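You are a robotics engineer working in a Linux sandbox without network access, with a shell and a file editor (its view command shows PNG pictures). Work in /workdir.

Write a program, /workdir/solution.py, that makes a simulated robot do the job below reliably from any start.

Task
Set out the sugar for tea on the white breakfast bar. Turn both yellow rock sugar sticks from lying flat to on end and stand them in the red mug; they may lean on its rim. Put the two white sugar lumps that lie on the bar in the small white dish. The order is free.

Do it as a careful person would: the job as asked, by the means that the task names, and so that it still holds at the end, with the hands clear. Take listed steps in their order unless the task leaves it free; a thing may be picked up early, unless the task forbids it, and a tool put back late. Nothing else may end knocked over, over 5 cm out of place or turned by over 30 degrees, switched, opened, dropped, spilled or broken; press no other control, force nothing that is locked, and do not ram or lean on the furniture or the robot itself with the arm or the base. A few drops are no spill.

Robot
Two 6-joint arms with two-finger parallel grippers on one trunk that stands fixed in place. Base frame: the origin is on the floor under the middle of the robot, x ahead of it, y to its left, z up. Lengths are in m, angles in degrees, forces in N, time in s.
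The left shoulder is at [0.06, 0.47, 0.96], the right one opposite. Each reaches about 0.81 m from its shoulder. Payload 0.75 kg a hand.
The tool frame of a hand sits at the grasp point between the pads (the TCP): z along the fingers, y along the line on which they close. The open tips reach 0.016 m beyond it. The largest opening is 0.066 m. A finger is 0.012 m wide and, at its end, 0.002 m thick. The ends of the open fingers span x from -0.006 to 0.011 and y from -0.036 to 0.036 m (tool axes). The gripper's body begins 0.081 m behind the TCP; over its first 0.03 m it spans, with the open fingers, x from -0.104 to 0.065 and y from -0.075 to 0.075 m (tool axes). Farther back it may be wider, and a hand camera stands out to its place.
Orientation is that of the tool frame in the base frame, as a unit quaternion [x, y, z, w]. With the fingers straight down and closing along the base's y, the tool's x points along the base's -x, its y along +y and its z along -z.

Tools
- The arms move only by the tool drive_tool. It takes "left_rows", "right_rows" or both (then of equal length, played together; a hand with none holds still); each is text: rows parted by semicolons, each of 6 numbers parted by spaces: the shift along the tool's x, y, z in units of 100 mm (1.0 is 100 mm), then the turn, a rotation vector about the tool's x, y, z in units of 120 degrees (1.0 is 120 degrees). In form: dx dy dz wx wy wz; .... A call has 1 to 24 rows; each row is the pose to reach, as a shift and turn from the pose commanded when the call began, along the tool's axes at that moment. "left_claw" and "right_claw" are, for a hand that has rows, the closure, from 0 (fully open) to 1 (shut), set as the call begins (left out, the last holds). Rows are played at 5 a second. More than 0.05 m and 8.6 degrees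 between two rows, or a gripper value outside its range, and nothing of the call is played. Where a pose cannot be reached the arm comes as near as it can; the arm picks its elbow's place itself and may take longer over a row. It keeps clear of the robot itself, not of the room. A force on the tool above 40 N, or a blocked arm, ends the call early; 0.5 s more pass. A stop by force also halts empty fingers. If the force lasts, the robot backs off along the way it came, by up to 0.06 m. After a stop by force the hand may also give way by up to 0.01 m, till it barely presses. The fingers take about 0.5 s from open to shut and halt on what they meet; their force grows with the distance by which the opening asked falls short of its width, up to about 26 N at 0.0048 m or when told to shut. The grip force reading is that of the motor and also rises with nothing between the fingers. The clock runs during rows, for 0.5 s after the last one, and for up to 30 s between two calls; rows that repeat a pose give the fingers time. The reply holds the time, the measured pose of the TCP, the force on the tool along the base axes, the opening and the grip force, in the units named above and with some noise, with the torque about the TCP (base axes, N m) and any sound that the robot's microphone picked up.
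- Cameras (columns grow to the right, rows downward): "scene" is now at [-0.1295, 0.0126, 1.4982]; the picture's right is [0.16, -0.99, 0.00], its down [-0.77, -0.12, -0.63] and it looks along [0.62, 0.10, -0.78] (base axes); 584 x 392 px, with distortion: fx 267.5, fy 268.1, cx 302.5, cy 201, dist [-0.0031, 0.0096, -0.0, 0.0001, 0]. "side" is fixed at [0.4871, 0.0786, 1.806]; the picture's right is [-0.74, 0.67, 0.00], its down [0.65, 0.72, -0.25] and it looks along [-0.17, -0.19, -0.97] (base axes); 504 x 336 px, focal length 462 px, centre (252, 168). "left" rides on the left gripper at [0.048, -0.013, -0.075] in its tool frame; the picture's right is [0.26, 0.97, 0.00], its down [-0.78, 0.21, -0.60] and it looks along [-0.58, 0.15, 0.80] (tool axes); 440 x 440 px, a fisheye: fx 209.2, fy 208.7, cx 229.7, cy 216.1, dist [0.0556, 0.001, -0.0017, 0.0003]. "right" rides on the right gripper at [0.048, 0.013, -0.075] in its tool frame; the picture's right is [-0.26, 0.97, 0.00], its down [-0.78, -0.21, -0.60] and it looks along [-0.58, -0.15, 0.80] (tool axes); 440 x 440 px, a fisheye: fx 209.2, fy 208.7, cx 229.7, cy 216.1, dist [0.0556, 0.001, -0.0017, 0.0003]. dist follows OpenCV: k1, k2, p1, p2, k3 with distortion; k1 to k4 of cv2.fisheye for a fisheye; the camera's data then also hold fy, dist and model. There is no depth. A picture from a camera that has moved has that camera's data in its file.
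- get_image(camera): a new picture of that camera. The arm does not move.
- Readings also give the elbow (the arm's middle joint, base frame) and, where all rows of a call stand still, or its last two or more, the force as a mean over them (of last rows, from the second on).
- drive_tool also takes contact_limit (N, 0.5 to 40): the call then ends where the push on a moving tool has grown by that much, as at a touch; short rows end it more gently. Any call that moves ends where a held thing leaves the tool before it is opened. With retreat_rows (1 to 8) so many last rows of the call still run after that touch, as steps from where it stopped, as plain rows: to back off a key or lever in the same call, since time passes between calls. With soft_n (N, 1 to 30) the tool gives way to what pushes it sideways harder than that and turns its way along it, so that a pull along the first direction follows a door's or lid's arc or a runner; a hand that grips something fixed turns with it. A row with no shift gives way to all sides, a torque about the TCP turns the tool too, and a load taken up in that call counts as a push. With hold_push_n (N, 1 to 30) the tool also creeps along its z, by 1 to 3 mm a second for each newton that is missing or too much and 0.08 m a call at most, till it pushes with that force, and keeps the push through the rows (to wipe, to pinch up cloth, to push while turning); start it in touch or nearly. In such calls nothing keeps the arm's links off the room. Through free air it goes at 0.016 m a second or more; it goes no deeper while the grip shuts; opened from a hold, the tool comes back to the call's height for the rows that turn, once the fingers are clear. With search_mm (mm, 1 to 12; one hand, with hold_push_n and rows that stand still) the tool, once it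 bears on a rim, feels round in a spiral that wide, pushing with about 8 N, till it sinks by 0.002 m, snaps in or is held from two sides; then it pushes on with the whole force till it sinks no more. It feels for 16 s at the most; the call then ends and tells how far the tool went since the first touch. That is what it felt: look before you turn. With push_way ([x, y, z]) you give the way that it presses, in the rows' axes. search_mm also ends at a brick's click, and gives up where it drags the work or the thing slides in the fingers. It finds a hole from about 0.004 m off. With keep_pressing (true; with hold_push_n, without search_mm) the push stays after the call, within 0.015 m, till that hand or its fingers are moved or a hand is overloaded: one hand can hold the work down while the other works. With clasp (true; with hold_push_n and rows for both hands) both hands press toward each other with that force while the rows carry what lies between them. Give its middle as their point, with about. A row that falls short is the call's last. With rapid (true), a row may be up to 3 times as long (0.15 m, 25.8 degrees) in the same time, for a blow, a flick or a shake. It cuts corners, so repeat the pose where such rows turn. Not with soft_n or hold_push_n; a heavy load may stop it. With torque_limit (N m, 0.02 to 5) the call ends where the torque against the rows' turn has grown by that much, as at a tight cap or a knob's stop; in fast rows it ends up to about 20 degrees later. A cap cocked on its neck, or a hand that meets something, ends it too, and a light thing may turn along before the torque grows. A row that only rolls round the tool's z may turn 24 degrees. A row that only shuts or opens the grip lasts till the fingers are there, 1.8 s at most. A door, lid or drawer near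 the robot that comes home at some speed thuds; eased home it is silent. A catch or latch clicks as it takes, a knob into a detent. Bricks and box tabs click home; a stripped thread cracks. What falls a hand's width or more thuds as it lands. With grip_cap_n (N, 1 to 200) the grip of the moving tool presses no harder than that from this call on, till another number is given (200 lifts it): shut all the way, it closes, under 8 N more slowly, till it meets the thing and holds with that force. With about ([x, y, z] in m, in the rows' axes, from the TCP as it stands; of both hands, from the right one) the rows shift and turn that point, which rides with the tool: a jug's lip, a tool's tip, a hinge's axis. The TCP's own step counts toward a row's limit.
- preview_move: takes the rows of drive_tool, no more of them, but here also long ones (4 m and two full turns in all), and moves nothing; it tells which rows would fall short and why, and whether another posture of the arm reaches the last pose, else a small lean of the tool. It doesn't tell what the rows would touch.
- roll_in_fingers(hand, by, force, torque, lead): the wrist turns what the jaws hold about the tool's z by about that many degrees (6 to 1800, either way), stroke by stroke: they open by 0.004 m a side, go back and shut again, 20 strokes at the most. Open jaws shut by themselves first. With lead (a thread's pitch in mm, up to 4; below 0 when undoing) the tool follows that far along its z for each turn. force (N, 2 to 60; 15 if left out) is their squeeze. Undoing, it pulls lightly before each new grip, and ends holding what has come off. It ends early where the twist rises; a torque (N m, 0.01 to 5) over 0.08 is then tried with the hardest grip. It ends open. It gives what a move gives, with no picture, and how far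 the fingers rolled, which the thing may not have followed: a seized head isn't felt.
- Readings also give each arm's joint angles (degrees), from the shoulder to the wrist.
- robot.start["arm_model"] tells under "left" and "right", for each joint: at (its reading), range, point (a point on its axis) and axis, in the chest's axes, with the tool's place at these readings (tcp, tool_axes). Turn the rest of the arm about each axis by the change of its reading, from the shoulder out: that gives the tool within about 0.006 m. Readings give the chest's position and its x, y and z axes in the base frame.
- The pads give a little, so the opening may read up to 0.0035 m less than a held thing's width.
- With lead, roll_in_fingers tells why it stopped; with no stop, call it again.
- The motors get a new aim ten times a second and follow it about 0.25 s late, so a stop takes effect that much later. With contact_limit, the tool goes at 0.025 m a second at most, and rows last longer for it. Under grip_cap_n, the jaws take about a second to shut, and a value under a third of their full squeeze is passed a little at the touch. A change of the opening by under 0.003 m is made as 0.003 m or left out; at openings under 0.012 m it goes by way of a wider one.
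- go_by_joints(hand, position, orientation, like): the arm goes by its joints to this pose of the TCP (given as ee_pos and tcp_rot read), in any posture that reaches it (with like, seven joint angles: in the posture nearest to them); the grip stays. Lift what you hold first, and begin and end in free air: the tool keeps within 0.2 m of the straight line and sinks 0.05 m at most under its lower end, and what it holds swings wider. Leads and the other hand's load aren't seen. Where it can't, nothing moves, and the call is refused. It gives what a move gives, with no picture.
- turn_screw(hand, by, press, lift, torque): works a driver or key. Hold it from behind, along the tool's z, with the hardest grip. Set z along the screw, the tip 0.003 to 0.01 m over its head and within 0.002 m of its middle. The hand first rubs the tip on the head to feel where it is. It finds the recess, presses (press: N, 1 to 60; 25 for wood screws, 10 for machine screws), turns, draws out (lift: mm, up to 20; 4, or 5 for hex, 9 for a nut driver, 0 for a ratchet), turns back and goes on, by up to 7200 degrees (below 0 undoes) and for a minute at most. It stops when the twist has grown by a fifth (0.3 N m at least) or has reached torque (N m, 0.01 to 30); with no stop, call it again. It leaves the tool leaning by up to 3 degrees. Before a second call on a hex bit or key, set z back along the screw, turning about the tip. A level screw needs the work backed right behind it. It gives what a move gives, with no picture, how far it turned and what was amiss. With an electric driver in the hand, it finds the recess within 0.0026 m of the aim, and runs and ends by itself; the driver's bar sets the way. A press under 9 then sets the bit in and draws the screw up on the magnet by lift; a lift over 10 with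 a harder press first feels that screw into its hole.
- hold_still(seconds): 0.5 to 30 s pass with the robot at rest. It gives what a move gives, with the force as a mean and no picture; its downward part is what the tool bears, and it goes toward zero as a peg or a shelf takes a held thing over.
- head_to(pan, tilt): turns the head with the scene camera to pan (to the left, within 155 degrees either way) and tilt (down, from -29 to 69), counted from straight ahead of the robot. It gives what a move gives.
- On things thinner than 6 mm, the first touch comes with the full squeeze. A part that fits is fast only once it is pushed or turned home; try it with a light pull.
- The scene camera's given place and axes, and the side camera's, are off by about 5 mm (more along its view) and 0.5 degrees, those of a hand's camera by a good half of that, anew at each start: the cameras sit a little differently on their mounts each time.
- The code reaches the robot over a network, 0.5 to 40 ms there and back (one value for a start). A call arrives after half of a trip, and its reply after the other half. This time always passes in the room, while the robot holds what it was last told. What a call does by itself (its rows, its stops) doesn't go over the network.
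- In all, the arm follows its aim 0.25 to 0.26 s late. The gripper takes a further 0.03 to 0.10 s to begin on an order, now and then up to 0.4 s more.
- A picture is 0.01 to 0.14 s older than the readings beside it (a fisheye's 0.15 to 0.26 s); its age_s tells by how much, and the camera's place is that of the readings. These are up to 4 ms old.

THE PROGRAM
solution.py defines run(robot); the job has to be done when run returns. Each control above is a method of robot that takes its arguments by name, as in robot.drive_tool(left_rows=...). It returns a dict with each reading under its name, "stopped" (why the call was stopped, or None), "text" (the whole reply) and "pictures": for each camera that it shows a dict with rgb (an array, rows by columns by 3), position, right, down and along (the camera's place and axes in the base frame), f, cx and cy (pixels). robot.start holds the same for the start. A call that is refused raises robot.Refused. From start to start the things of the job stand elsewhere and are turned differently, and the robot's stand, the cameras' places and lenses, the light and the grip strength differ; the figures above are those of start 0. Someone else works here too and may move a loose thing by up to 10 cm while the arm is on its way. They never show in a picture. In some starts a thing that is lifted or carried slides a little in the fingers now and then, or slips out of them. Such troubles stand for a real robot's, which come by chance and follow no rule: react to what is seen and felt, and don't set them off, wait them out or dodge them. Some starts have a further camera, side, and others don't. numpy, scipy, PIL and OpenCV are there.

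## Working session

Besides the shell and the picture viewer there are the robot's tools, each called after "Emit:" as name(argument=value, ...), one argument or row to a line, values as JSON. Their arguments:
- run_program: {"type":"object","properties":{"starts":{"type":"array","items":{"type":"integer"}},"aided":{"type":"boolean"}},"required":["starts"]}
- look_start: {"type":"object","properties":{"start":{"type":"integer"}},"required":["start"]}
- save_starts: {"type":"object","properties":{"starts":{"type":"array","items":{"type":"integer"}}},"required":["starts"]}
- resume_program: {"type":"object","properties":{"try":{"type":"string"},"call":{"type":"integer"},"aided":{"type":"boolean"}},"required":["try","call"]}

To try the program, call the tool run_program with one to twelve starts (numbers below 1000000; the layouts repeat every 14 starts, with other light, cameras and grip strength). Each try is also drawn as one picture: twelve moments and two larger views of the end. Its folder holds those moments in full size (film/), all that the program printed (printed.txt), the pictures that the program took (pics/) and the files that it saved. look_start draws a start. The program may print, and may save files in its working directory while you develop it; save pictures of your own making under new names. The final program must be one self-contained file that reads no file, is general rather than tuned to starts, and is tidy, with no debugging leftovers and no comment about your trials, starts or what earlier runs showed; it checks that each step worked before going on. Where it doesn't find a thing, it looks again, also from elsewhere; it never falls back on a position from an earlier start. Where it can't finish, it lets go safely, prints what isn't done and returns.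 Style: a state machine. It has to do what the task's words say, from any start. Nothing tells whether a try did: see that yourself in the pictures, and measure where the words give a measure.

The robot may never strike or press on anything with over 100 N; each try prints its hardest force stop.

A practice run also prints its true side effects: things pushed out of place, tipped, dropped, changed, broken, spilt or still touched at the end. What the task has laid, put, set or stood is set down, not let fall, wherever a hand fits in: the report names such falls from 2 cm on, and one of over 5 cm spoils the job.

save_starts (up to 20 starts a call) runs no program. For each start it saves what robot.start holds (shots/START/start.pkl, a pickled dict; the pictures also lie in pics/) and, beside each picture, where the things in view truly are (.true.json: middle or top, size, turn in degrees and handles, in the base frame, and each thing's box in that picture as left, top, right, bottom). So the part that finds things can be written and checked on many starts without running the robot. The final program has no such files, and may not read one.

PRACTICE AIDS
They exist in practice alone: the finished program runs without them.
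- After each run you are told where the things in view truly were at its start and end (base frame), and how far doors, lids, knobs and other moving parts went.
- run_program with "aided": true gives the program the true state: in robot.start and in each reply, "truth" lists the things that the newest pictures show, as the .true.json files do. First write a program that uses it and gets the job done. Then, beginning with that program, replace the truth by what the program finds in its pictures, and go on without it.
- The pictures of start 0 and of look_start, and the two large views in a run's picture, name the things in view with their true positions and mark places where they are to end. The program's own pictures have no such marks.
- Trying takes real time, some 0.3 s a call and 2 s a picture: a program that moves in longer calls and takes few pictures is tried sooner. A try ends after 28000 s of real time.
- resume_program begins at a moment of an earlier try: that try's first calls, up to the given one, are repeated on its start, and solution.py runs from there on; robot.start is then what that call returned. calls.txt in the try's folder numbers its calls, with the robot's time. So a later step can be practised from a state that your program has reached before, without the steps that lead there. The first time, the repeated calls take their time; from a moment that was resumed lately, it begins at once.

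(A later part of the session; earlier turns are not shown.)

```bash
cd /workdir && cat src/d_arm.py src/e_plan.py
```

```text
# ---------------------------------------------------------------- the arms

BRISK, EASY, SLOW = (0.03, 6 * DEG), (0.018, 5 * DEG), (0.006, 2 * DEG)  # shift and turn of one row
ELBOW_PACE = np.array([[38, 48, 65], [1.3, 3.5, 9]]) * DEG  # near full stretch, haste reads as force
FRICTION = np.array([0.12, 0.95, 0.35, 0.15, 0.18, 0.15]) * DEG  # how far each joint trails its command
# At the shoulder: the offset at a middling lever arm, and the growth of offset and friction per metre of it.
MID_LEVER, SHOULDER_OFFSET, SHOULDER_SAG, SHOULDER_FRICTION = 0.45, 0.55 * DEG, 4.0 * DEG, 1.3 * DEG


class Halted(Exception):
    """A move or the check after it has failed."""


def turn_between(a, b):
    return Rotation.from_matrix(b @ np.swapaxes(a, -1, -2)).as_rotvec()


class Arm:
    """Moves one arm. Postures and poses passed in and out are true ones, as the map reckons them."""

    def __init__(self, robot, world, hand):
        self.robot, self.world, self.hand, self.model = robot, world, hand, world.models[hand]
        self.take(robot.start)
        self.command = self.read_pose
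        self.way, self.trim = np.zeros(6), np.zeros(6)
        self.mount = View(robot.start["pictures"][hand], tool=self.read_pose).mount

    def take(self, reply):
        def reading(name):
            return np.array(reply[f"{self.hand}_{name}"], float)

        self.read_pose = reading("ee_pos"), Rotation.from_quat(reading("tcp_rot")).as_matrix()
        coarse = np.delete(reading("joint angles"), 2) * DEG
        fine = self.model.joints(*self.read_pose, coarse)
        self.read = fine if np.abs(fine - coarse).max() < 3 * DEG else coarse
        self.opening = float(reading("grip_width"))

    @property
    def chain(self):
        return self.world.chain(self.hand)

    @property
    def posture(self):
        return self.read + self.world.offsets(self.hand)

    @property
    def pose(self):
        return self.chain.pose(self.posture)

    def picture(self):
        picture = self.robot.get_image(camera=self.hand)["pictures"][self.hand]
        return View(picture, self.hand, self.read, self.read_pose, self.opening)

    def play(self, poses, **options):
        """Send commanded poses as rows. After a stop the command is set anew and Halted raised."""
        for first in range(0, len(poses), 24):
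            (pos, axes), part = self.command, poses[first:first + 24]
            rows = [np.r_[(p - pos) @ axes * 10, turn_between(axes, a) @ axes / (120 * DEG)] for p, a in part]
            text = ";".join(" ".join(f"{value:.5f}" for value in row) for row in rows)
            reply = self.robot.drive_tool(**{f"{self.hand}_rows": text}, **options)
            self.take(reply)
            self.command = part[-1]
            astray = (norm(self.read_pose[0] - self.command[0]) > 0.06
                      or norm(turn_between(self.read_pose[1], self.command[1])) > 8 * DEG)
            if reply["stopped"] or astray:
                self.resume()
                raise Halted(reply["stopped"] or "the arm fell short")

    def resume(self):
        self.command = pos, axes = self.read_pose
        self.way[:] = 0
        self.take(self.robot.go_by_joints(hand=self.hand, position=pos.tolist(), like=np.insert(
            self.read / DEG, 2, 0).tolist(), orientation=Rotation.from_matrix(axes).as_quat().tolist()))

    def aim(self, posture):
        """The command that brings the joints to rest at this posture, given the way they last moved."""
        command = posture - self.world.offsets(self.hand) + self.trim + FRICTION * self.way
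        lever = self.model.lever(posture) - MID_LEVER
        command[1] += lever * (SHOULDER_FRICTION * self.way[1] - SHOULDER_SAG) - SHOULDER_OFFSET
        return self.model.pose(command)

    def claw(self, opening):
        return {} if opening is None else {f"{self.hand}_claw": float(np.clip(1 - opening / MAX_OPENING, 0, 1))}

    def follow(self, path, pace, opening=None, rest=2):
        """Run through a dense path of postures, easing in and out, and come to rest."""
        (pos, axes), turns = self.chain.pose(path), np.abs(np.diff(path, axis=0))
        steps = np.max([norm(np.diff(pos, axis=0)) / pace[0], norm(turn_between(axes[:-1], axes[1:])) / pace[1],
                        turns.max(1) / (1.5 * pace[1]), turns[:, 2] / np.interp(path[1:, 2], *ELBOW_PACE)], 0)
        length = np.r_[0, np.cumsum(steps + 1e-9)]
        count = int(length[-1] + 2.3)
        speed = np.minimum(np.minimum(np.arange(count) + 1, count - np.arange(count)) * 0.35, 1)
        poses, last = [], path[0]
        for station in np.cumsum(speed) / speed.sum() * length[-1]:
            posture = np.array([np.interp(station, length, column) for column in path.T])
            self.way = np.clip(self.way + (posture - last) / (0.25 * DEG), -1, 1)
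            poses.append(self.aim(posture))
            last = posture
        self.play(poses + poses[-1:] * rest, **self.claw(opening))
        if rest:
            self.trim = np.clip(self.trim + 0.6 * (path[-1] - self.posture) * self.way ** 4, -DEG, DEG)

    def glide(self, pos, axes, pace):
        """Move the tool along a straight line."""
        (start, turned), share = self.pose, np.linspace(0, 1, 12)[:, None]
        turns = Rotation.from_rotvec(turn_between(turned, axes) * share).as_matrix() @ turned
        path = self.chain.joints(start + (pos - start) * share, turns, self.posture)
        if np.isnan(path).any():
            raise Halted("out of reach")
        self.follow(path, pace)

    def settle(self, pos, axes, within=0.0012):
        """Take out what is left of the error, sparing the shoulder, which sticks."""
        for _ in range(3):
            now = self.pose
            if norm(now[0] - pos) < within:
                break

            def error(q):
                there = self.chain.pose(q)
                return np.r_[(there[0] - pos) / 0.0005, turn_between(axes, there[1]) / DEG]

            r, slope = jacobian(error, self.posture)
            reluctance = np.diag(1 / (np.array([3, 0.25, 1, 2, 2, 3]) * DEG) ** 2)
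            change = -np.linalg.solve(slope.T @ slope + reluctance, slope.T @ r)
            way = np.where(np.abs(change) > 0.2 * FRICTION, np.sign(change), self.way)
            command = self.model.joints(*self.command, self.read) + change + 0.7 * FRICTION * (way - self.way)
            self.way = way
            self.play([self.model.pose(command)] * 2)

    def grip(self, opening, **options):
        self.play([self.command] * 5, **self.claw(opening), **options)

# ---------------------------------------------------------------- planning

FINGER_BALLS = [  # place along the finger, radius, places across it
    (0.014, 0.002, (0.0, 0.0035, 0.007)), (0.009, 0.003, (-0.001, 0.007)), (0.002, 0.0045, (-0.003, 0.007)),
    (-0.008, 0.007, (-0.005, 0.008)), (-0.02, 0.010, (-0.007, 0.008)), (-0.035, 0.014, (-0.01, 0.008)),
    (-0.055, 0.016, (-0.016, 0.015)), (-0.07, 0.016, (-0.016, 0.015))]
BODY_BALLS = np.array(
    [(x, y, -0.09, 0.023) for x in (-0.01, 0.01) for y in (-0.062, -0.031, 0, 0.031, 0.062)]
    + [(0.053, 0, -0.087, 0.024), (-0.05, 0, -0.11, 0.028), (-0.095, 0, -0.123, 0.044)]
    + [(0, 0, z, 0.046) for z in (-0.13, -0.17, -0.21, -0.25)])

# Pieces in their own axes: the origin is the sugar's middle, x runs along a stick to its handle.
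SUGAR_BOX = {"lump": box_corners(*np.outer([LUMP_SIDE, LUMP_SIDE, LUMP_HEIGHT], [-0.5, 0.5])),
             "stick": box_corners(*np.outer([SUGAR_LENGTH, SUGAR_SIDE, SUGAR_SIDE], [-0.5, 0.5]))}
STICK_LINE = np.outer([-SUGAR_LENGTH / 2, SUGAR_LENGTH / 2, HANDLE_END], [1, 0, 0])
SUGAR_RADIUS = 0.0105
PIECE_BALLS = {"lump": np.array([(0, 0, 0, SUGAR_RADIUS)]),
               "stick": np.array([(x, 0, 0, SUGAR_RADIUS) for x in np.linspace(-0.023, 0.023, 6)]
                                 + [(x, 0, 0, WOOD_RADIUS) for x in np.linspace(0.037, HANDLE_END, 9)])}

WALLS = {"mug": np.array([[MUG_INNER + 0.002, 0], [MUG_INNER + 0.002, MUG_HEIGHT - 0.002]]),
         "dish": np.array([[DISH_FLAT + 0.002, 0.002], [DISH_RIM - 0.001, DISH_HEIGHT - 0.002]])}
EXTENT, FAR = {"mug": 0.08, "dish": 0.05, "lump": 0.011, "stick": 0.08}, 0.04

TIP_GAP, HOVER, LIFT, DROP = {"lump": 0.003, "stick": 0.0015}, 0.03, 0.04, 0.003
RELAY_COST = 5.0


class NoWay(Exception):
    """No free path or posture was found."""


@dataclass
class Hold:
    """A piece in the hand: its own axes in those of the tool, and the width that the jaws hold."""
    piece: Thing
    pos: np.ndarray
    axes: np.ndarray
    width: float

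    def points(self, shape):
        return carried(self.pos, self.axes, shape)

    @property
    def anchor(self):
        """The point by which the piece is aimed: a stick's sugar end, a lump's middle."""
        return self.points(STICK_LINE)[0] if self.piece.kind == "stick" else self.pos

    def balls(self):
        balls = PIECE_BALLS[self.piece.kind]
        return np.c_[self.points(balls[:, :3]), balls[:, 3]]

    def frame(self, tool):
        """The piece's middle and axes for a pose of the tool."""
        return tool[0] + tool[1] @ self.pos, tool[1] @ self.axes

    def body(self, tool):
        if self.piece.kind == "stick":
            return stick_body(carried(*self.frame(tool), STICK_LINE))
        return [carried(*self.frame(tool), 1.3 * SUGAR_BOX["lump"])]

    def matches(self, opening):
        """Whether jaws that stopped at this opening can be holding the piece."""
        return 0.2 * self.width < opening < self.width + 0.006

    def refit(self, views, tool):
        """Follow a stick that has swung or slid between the pads."""
        swing, slide, sink = grid(np.r_[0, -9:0:3, 2:30:2, 30:100:4] * DEG, np.array([0, -3, 3, 6, 10, 15]) * 0.001,
                                  np.array([0, -3, 3]) * 0.001)
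        along, pivot = self.axes[:, 0], FINGERTIPS - [0, 0, 0.007]
        pivot = self.pos + along * ((pivot - self.pos) @ along)
        shift = self.pos - pivot - along * slide[:, None] - self.axes[:, 2] * sink[:, None]
        pos, axes = pivot + apply(rot(1, -swing), shift), rot(1, -swing) @ self.axes
        bodies = carried(*tool, carried(pos, axes, SUGAR_BOX["stick"]))
        fit = sum(sugar_cover(view, bodies) * (1 if view.hand else 0.15) for view in views)
        fit -= 0.025 * np.sqrt(np.abs(swing) / 0.1 + np.abs(slide) / 0.004 + np.abs(sink) / 0.002)
        self.pos, self.axes = pos[fit.argmax()], axes[fit.argmax()]


@dataclass
class Stroke:
    """A straight way down to grasp or to let go, and the way out again."""
    cost: float
    pos: np.ndarray
    axes: np.ndarray
    entry: np.ndarray
    exit: np.ndarray
    opening: float
    hold: Hold
    final: bool = True
    frame: tuple = None


def hand_balls(opening, hold=None):
    fingers = [(x, side * (opening / 2 + radius), z, radius)
               for side in (-1, 1) for z, radius, across in FINGER_BALLS for x in across]
    return np.concatenate([fingers, BODY_BALLS] + ([hold.balls()] if hold else []))


def shortfall(value, wanted):
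    return np.maximum(1 - value / wanted, 0) ** 2


def cheapest(costs, extra, batch=60):
    """Near the least of costs + extra(indices), and its index; `extra` is worked out as far as needed."""
    order = np.argsort(costs)[:np.isfinite(costs).sum()]
    best = np.inf, None
    for first in range(0, len(order), batch):
        part = order[first:first + batch]
        if costs[part[0]] >= best[0] - 0.3:
            break
        totals = costs[part] + extra(part)
        if totals.min() < best[0]:
            best = totals.min(), part[totals.argmin()]
    return best


def grips(kind, any_end):
    """Ways to take a piece: cost, turn and skew of the hand, tilt, place along it, width, opening."""
    if kind == "lump":
        turn, skew, tilt, spare = grid(np.arange(4) * 90, [0, -12, 12], np.arange(-20, 51, 10), [0.02, 0.012])
        cost = (tilt / 30) ** 2 + (skew / 12) ** 2 + 0.3 * (spare < 0.02)
        station, width = 0 * spare, 0 * spare + LUMP_SIDE
    else:
        turn, skew, tilt, station, spare = grid(
            [0, 180] if any_end else [0], [0, -5, 5, -10, 10], np.arange(-40, 41 if any_end else 11, 5),
            [0.0, 0.05, 0.075] if any_end else [0.068, 0.08, 0.093], [0.022, 0.013])
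        width = np.where(station > 0, 2 * WOOD_RADIUS, SUGAR_SIDE)
        ideal = (0, 0.05) if any_end else (-28, 0.068)
        cost = (((tilt - ideal[0]) / 22) ** 2 + (skew / 7) ** 2 + 10 * np.abs(station - ideal[1])
                + 0.3 * (spare < 0.02))
    return cost, turn * DEG, skew * DEG, tilt * DEG, station, width, width + spare


def grip_pose(kind, turn, tilt, station):
    """The tool in the piece's axes, with the fingertips just off the bar."""
    axes = tool_axes(turn, tilt)
    height = MIDDLE_HEIGHT[kind] + 0.001 * (kind == "lump")
    depth = (height - TIP_GAP[kind] - np.ptp(TIP_X) / 2 * np.abs(np.sin(tilt))) / np.cos(tilt)
    pad = np.stack([station, 0 * station, 0 * station + height - MIDDLE_HEIGHT[kind]], -1)
    return pad - apply(axes, FINGERTIPS) + axes[..., 2] * depth[..., None], axes


class Planner:
    """Chooses grasps, set-downs, viewpoints and paths for one arm, all by least cost."""

    def __init__(self, world, arm):
        self.world, self.arm = world, arm
        self.low, self.high = self.chain.limits[:, 0] + 3 * DEG, self.chain.limits[:, 1] - 3 * DEG
        self.low[2:5] = self.chain.crook + 13 * DEG, -120 * DEG, 12 * DEG
        self.high[3] = 120 * DEG
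        self.dice = np.random.default_rng(0)

    @property
    def chain(self):
        return self.arm.chain

    def strain(self, q):
        """Zero where the joints have room; infinite at full stretch, at a stop, with the wrist
        straight, or where the gripper would meet the forearm."""
        read = q - self.world.offsets(self.arm.hand)
        room = np.minimum(read - self.low, self.high - read)
        cost = (shortfall(room, np.array([5, 6, 24, 25, 18, 5]) * DEG) * [2, 3, 8, 2, 2, 2]).sum(-1)
        off_forearm = 0.096 + 0.095 * np.sin(q[..., 4]) * np.cos(q[..., 5]) + 0.077 * np.cos(q[..., 4])
        return np.where((room > 0).all(-1) & (off_forearm > 0), cost + 2 * shortfall(off_forearm, 0.015), np.inf)

    def variety(self, piece, count):
        """Costs that keep the arm from repeating just what has failed with this piece."""
        return piece.failures * self.dice.random(count)

    def azimuth(self, point):
        return bearing(point[:2] - self.chain.shoulder[:2])

    def facing(self, point):
        """An easy posture that points the hand toward a place."""
        azimuth = self.azimuth(point)
        reach = np.clip(norm(point[:2] - self.chain.shoulder[:2]), 0.35, 0.58)
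        pos = at_height(self.chain.shoulder[:2] + unit(azimuth) * reach, self.world.bar_z + 0.13)
        return self.chain.joints(pos, tool_axes(azimuth, 25 * DEG))

    def distance_to(self, thing, points):
        world = self.world
        if thing.kind == "stick":
            end, neck, tip = world.stick_points(thing)
< truncated lines 319-325 >
... np.stack([norm(off[:, :2]), off[:, 2]], -1)
        gap = segment_distance(section, *WALLS[thing.kind]) - 0.002
        if thing is world.mug:
            aside = np.abs(wrap(HANDLE_WAYS[:, None] - world.handle_ways())).min(1) - 5 * DEG
            aside = np.interp(bearing(off), HANDLE_WAYS, np.maximum(aside, 0), period=2 * np.pi)
            turned = at_height(section[:, :1] * unit(aside), off[:, 2])
            gap = np.min([gap] + [norm(turned - [out, 0, up]) - 0.008 for out, up in MUG_HANDLE], 0)
        return gap

    def distance(self, points, radii):
        """From each set of balls to the nearest thing, up to FAR."""
        gaps, radii = np.full(points.shape[:-1], FAR), np.broadcast_to(radii, points.shape[:-1])
        for thing in self.world.obstacles():
            close = norm(points - self.world.middle(thing)) - radii < EXTENT[thing.kind] + FAR
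            gaps[close] = np.minimum(gaps[close], self.distance_to(thing, points[close]) - radii[close])
        return gaps.min(-1)

    def clearance(self, q, opening, hold=None):
        """For each posture, how far arm, hand and load stay from the things and from the bar."""
        balls = hand_balls(opening, hold)
        elbow, wrist, pos, axes = self.chain.frames(q)
        forearm = wrist[..., None, :] + (elbow - wrist)[..., None, :] * np.array([[0.2], [0.4], [0.6]])
        points = np.concatenate([carried(pos, axes, balls[:, :3]), forearm], -2)
        radii = np.r_[balls[:, 3], [0.045] * 3]
        return self.distance(points, radii), (points[..., 2] - radii).min(-1) - self.world.bar_z

    def crowding(self, q, opening, hold=None, wanted=0.012):
        """Cost of coming near things or bar along each line of postures."""
        things, bar = (gap.min(-1) for gap in self.clearance(q, opening, hold))
        return np.where((things > 0) & (bar > -0.004), 8 * shortfall(things, wanted), np.inf)

    def lines(self, pos, axes, shift, count):
        """Postures from each pose along a straight shift."""
        way = np.asarray(shift)[..., None, :] * np.linspace(0, 1, count)[:, None]
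        return self.chain.joints(pos[..., None, :] + way, axes[..., None, :, :])

    def top_of(self, stroke):
        return self.chain.joints(stroke.pos + stroke.entry, stroke.axes)

    def put_in_vessel(self, hold, near=None):
        """The best set-down in mug or dish. The first piece goes to the far side, out of the way;
        a stick enters nearer the mug's middle than where it will stand."""
        world, kind = self.world, hold.piece.kind
        foot = world.foot(world.vessel(hold.piece))
        swing = np.array([0, -15, 15, -30, 30, -50, 50, -70, 70, -90, 90])
        spots = np.r_[[np.zeros(3)], circle(np.zeros(3), 0.013, 12)]
        if kind == "stick":
            spots, aside = np.r_[spots, circle(np.zeros(3), 0.017, 12)], 0.017 * unit(45 * DEG)
            swing, lean, spot, inward, drop = grid(swing, [0, 5, -5, 9, 15, 22], range(len(spots)), [1, 0.5, 0], [DROP])
            tilt = np.pi / 2 - np.arctan2(-hold.axes[2, 0], -hold.axes[0, 0]) - lean * DEG
            cost, rise, floor = (lean / 9) ** 2, MUG_HEIGHT - MUG_FLOOR + 0.018, MUG_FLOOR
            opening, wanted = hold.width + 0.014, 0.009
        else:
            swing, tilt, spot, inward, drop = grid(swing, np.r_[-10:30:10, 30:71:5] * DEG, range(len(spots)), [0],
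                                                   [DROP, 0.007, 0.011, 0.016])
            level, aside = (tool_axes(0, tilt) @ hold.axes)[:, 2, 2], np.array([0.013, 0])
            cost = 3 * (1 - level) + tilt ** 2 + ((drop - DROP) / 0.005) ** 2
            rise, floor = DISH_HEIGHT + 0.008, DISH_FLOOR
            opening, wanted = hold.width + 0.008, 0.008
        if not world.placed(kind, "home"):
            cost = cost + 200 * norm(np.c_[spots[spot, 0], np.abs(spots[spot, 1])] - aside)
        azimuth = self.azimuth(foot)
        axes, spot = tool_axes(azimuth + swing * DEG, tilt), apply(rot(2, azimuth), spots[spot])
        pos = foot + spot - apply(axes, hold.anchor)
        pos[:, 2] += foot[2] + floor + drop - carried(pos, axes, hold.points(SUGAR_BOX[kind]))[..., 2].min(1)
        entry = UP * (rise - drop[:, None]) - spot * inward[:, None]
        exits = -axes[..., 2] * 0.045 if kind == "stick" else entry + UP * 0.015
        load, ends = hold.balls(), self.lines(pos, axes, entry, 2)
        cost = (cost + (swing / 70) ** 2 + self.strain(ends).max(1) + self.variety(hold.piece, len(cost))
                + 3 * shortfall(self.distance(carried(pos, axes, load[:, :3]), load[:, 3]), wanted))
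        if kind == "stick":
            mouth = foot + spot * (1 - 0.8 * inward[:, None]) + UP * (MUG_HEIGHT - 0.005)
            cost += 10 * shortfall(self.distance(mouth[:, None], SUGAR_RADIUS), 0.02)
        if near is not None:
            cost += np.nan_to_num(norm(ends[:, 1] - near)) / (100 * DEG)

        def crowding(i):
            down = self.lines(pos[i], axes[i], entry[i], 7 if kind == "stick" else 3)
            out = self.lines(pos[i], axes[i], exits[i], 3)
            free = np.isfinite(self.strain(down).max(1) + self.strain(out).max(1)
                               + self.crowding(down, hold.width, hold))
            return np.where(free, np.maximum(self.crowding(down, hold.width, None, wanted),
                                             self.crowding(out, opening, None, wanted)), np.inf)

        cost, k = cheapest(cost, crowding)
        return k is not None and Stroke(cost, pos[k], axes[k], entry[k], exits[k], opening, hold)

    def hold_for(self, piece, turn, tilt, station, width):
        pos, axes = grip_pose(piece.kind, turn * (piece.kind == "stick"), tilt, station)
        return Hold(piece, -pos @ axes, axes.T, width)

    def ease(self, piece, places, yaws):
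        """For a piece lying at each place and yaw, the cost of taking it home in one go."""
        cost, turn, skew, tilt, station, width, _ = grips(piece.kind, False)
        best, puts = np.full(len(places), np.inf), {}
        for k in np.flatnonzero((skew == 0) & (station == station.min()))[::2]:
            if tilt[k] not in puts:
                puts[tilt[k]] = self.put_in_vessel(self.hold_for(piece, turn[k], tilt[k], station[k], width[k]))
            if puts[tilt[k]]:
                pos, axes = grip_pose(piece.kind, turn[k], tilt[k], station[k])
                q = self.lines(places + apply(rot(2, yaws), pos), rot(2, yaws) @ axes, UP * LIFT, 2)
                best = np.minimum(best, cost[k] + puts[tilt[k]].cost + self.strain(q).max(1))
        return best

    def put_on_bar(self, places, yaws, onward, hold):
        """The best of these places to lay the piece flat, given the cost of going on from each."""
        axes = rot(2, yaws) @ hold.axes.T
        pos = places + UP * 0.002 - apply(axes, hold.pos)
        down, opening = self.lines(pos, axes, UP * LIFT, 3), hold.width + 0.016
        cost, k = cheapest(onward + self.strain(down).max(1), lambda i: self.crowding(down[i], opening, hold, 0.03))
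        return k is not None and Stroke(cost + RELAY_COST, pos[k], axes[k], UP * LIFT, UP * LIFT, opening, hold, False)

    def pick(self, piece, sequel, any_end=False):
        """The best grasp, counting the cost of the set-down that `sequel` finds for it."""
        cost, turn, skew, tilt, station, width, opening = grips(piece.kind, any_end)
        pos, axes = grip_pose(piece.kind, turn + skew, tilt, station)
        middle, frame = self.world.frame(piece)
        pos, axes = middle + apply(frame, pos), frame @ axes
        down = self.lines(pos, axes, UP * LIFT, 4)
        holds = [self.hold_for(piece, *grip) for grip in zip(turn, tilt, station, width)]
        cost = cost + self.strain(down).max(1) + 0.1 * np.nan_to_num(down[:, 0, 5]) ** 2
        cost += self.variety(piece, len(cost))
        for gap in np.unique(opening):
            fit = np.flatnonzero((opening == gap) & np.isfinite(cost))
            cost[fit] += self.crowding(down[fit], gap, None, 0.009)
        known = {}

        def later(part):
            key = holds[part[0]].pos.round(4).tobytes()
            if key not in known:
                put = sequel(holds[part[0]])
                known[key] = put.cost if put else np.inf
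            return known[key]

        piece.place = "hand"
        cost, k = cheapest(cost, later, batch=1)
        piece.place = "bar"
        return k is not None and Stroke(cost, pos[k], axes[k], UP * HOVER, UP * LIFT, opening[k], holds[k],
                                        not any_end, self.world.frame(piece))

    def follow_piece(self, grasp):
        """The same grasp at the piece's newest place, or False if it is not free there."""
        old, new = grasp.frame, self.world.frame(grasp.hold.piece)
        turn = new[1] @ old[1].T
        grasp = replace(grasp, pos=new[0] + turn @ (grasp.pos - old[0]), axes=turn @ grasp.axes, frame=new)
        down = self.lines(grasp.pos, grasp.axes, grasp.exit, 4)
        return np.isfinite(self.strain(down).max() + self.crowding(down, grasp.opening)) and grasp

    def visible(self, pos, axes, points, balls):
        """Which points the hand's camera sees from each pose, past its fingers, load and the mug."""
        lens, sight = self.arm.mount[0], self.arm.mount[1][:, 2]
        camera = pos + apply(axes, lens)
        rays = points - camera[:, None]
        local = rays @ axes / norm(rays)[..., None]
        blocks = balls[balls[:, 2] > -0.06]
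        reach = norm(blocks[:, :3] - lens)
        covered = local @ (blocks[:, :3] - lens).T / reach > np.cos((blocks[:, 3] + 0.003) / reach)
        seen = (local @ sight > np.cos(53 * DEG)) & ~covered.any(-1)
        for share in np.linspace(0.1, 0.7, 7) if self.world.mug.place == "bar" else []:
            off = points - rays * share - self.world.foot(self.world.mug)
            seen &= (norm(off[..., :2]) > MUG_OUTER + 0.005) | (off[..., 2] > MUG_HEIGHT)
        return seen

    def best_view(self, pos, axes, cost, points, opening, hold=None, height=0.0):
        """Of these poses, the posture that best shows the points and keeps off things and bar."""
        q = self.chain.joints(pos, axes)
        cost = cost + self.strain(q) + 12 * (1 - self.visible(pos, axes, points, hand_balls(opening, hold)).mean(1))

        def danger(part):
            things, bar = self.clearance(q[part], opening, hold)
            low = 10 * shortfall(bar, height) if height else 0
            return np.where((things > 0.008) & (bar > 0.015), 5 * shortfall(things, FAR) + low, np.inf)

        k = cheapest(np.nan_to_num(cost, nan=np.inf, posinf=np.inf), danger)[1]
        if k is None:
            raise NoWay("no viewpoint")
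        return q[k]

    def vantage(self, points, near, hold=None, tried=()):
        """A posture close to `near`, and away from camera places tried, with a wide view of the points."""
        world, middle = self.world, points.mean(0)
        opening = hold.width if hold else MAX_OPENING
        swing, nod, ahead, aside, reach = grid(
            np.array([0, -20, 20, -45, 45, -75, 75]) * DEG, np.array([0, -15, 15, -30, 30, -45, 45]) * DEG,
            [0.05, -0.2], [0, -0.4, 0.4], [0.13, 0.155, 0.18, 0.22, 0.27, 0.33])
        axes = rot(2, swing) @ self.chain.pose(near)[1] @ rot(1, -nod)
        aim = apply(axes, np.stack([ahead, aside, np.ones_like(ahead)], -1))
        camera = middle - aim / norm(aim)[:, None] * reach[:, None]
        pos = camera - apply(axes, self.arm.mount[0])
        slant = norm(aim[:, :2]) / np.maximum(-aim[:, 2], 0.01)
        others = np.array([world.foot(t) + UP * LEVELS[t.kind] for t in world.placed()]).reshape(-1, 3)
        company = self.visible(pos, axes, others, hand_balls(opening, hold)) & (norm(others - middle) < 0.25)
        cost = 1.5 * slant ** 2 + 8 * reach + norm(self.chain.joints(pos, axes) - near) / ((35 if hold else 50) * DEG)
        cost += sum(8 * shortfall(norm(camera - earlier), 0.16) for earlier in tried) - 0.3 * company.sum(1)
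        if hold:
            load = pos + apply(axes, hold.pos)
            cost += 8 * shortfall(world.margin_on_bar(load), 0.08) + 40 * load[:, 2]
        return self.best_view(pos, axes, cost, points, opening, hold, 0 if hold else 0.11)

    def close_view(self, grasp, points):
        """A posture just over a grasp, turned like it, that shows the points."""
        back, up = grid([0, 0.015, 0.03, 0.05, 0.07, -0.02], [HOVER, 0.045, 0.06])
        level = at_height(unit(bearing(grasp.axes[:, 0])), 0.0)
        pos = grasp.pos + back[:, None] * level + up[:, None] * UP
        return self.best_view(pos, np.tile(grasp.axes, (len(pos), 1, 1)), 20 * np.abs(back) + 30 * up,
                              points, grasp.opening)

    def route(self, goal, opening, hold=None):
        """A free path to a posture. A load stays low and over bare bar; an empty hand goes far only high up."""
        start, t = self.arm.posture, np.linspace(0, 1, 41)[:, None]
        share = t * t * (3 - 2 * t)
        plain = start + (goal - start) * share
        pos, axes = self.chain.pose(plain)
        anchor = apply(axes, hold.pos if hold else FINGERTIPS)
        curved = pos + anchor
        straight = curved[0] + (curved[-1] - curved[0]) * share
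        inward = at_height(-unit(self.azimuth(straight[20])), 0.0)
        bend, lift, pull, dodge = (a[:, None, None] for a in grid(
            [0, 1], [0, 0.02, 0.045, 0.08, 0.13], [0, 0.05, 0.11, -0.05], [0, -0.06, 0.06]))
        bump = np.sin(np.minimum(4 * np.minimum(t, 1 - t), 1) * np.pi / 2)
        ways = (straight + bend * (curved - straight) + bump * lift * UP
                + np.sin(np.pi * share) * (pull * inward + dodge * np.cross(UP, inward)))
        paths = self.chain.joints(ways - anchor, axes, plain)
        inner = self.strain(paths[:, 3:-3])
        cost = (inner.mean(1) + 12 * norm(np.diff(ways, axis=1)).sum(1)
                + np.where(np.abs(np.diff(paths, axis=1)).max((1, 2)) < 20 * DEG, 0, np.inf))
        if hold:
            cost += 10 * shortfall(self.world.margin_on_bar(ways), 0.08).mean(1) + 15 * lift.ravel()
            for thing in self.world.placed():
                cost += 4 * shortfall(norm((ways - self.world.middle(thing))[..., :2]), 0.1).mean(1)
        ends = np.minimum(*self.clearance(plain[[0, -1]], opening, hold))
        allowed = np.minimum(ends + 0.25 * norm(ways[..., None, :] - curved[[0, -1]]), 0.025).min(-1)

        def danger(part):
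            things, bar = self.clearance(paths[part], opening, hold)
            lack = np.maximum(allowed[part] - np.minimum(things, bar), 0).max(1)
            touch = (np.minimum(things, bar) < np.minimum(ends.min() - 0.002, 0.006)).any(1)
            low = 0 if hold else 25 * norm(curved[-1, :2] - curved[0, :2]) * shortfall(bar, 0.11).mean(1)
            return np.where(touch, np.inf, (lack / 0.004) ** 2 + low)

        k = cheapest(cost, danger, batch=15)[1]
        if k is None:
            raise NoWay("no free path")
        return paths[k]
```

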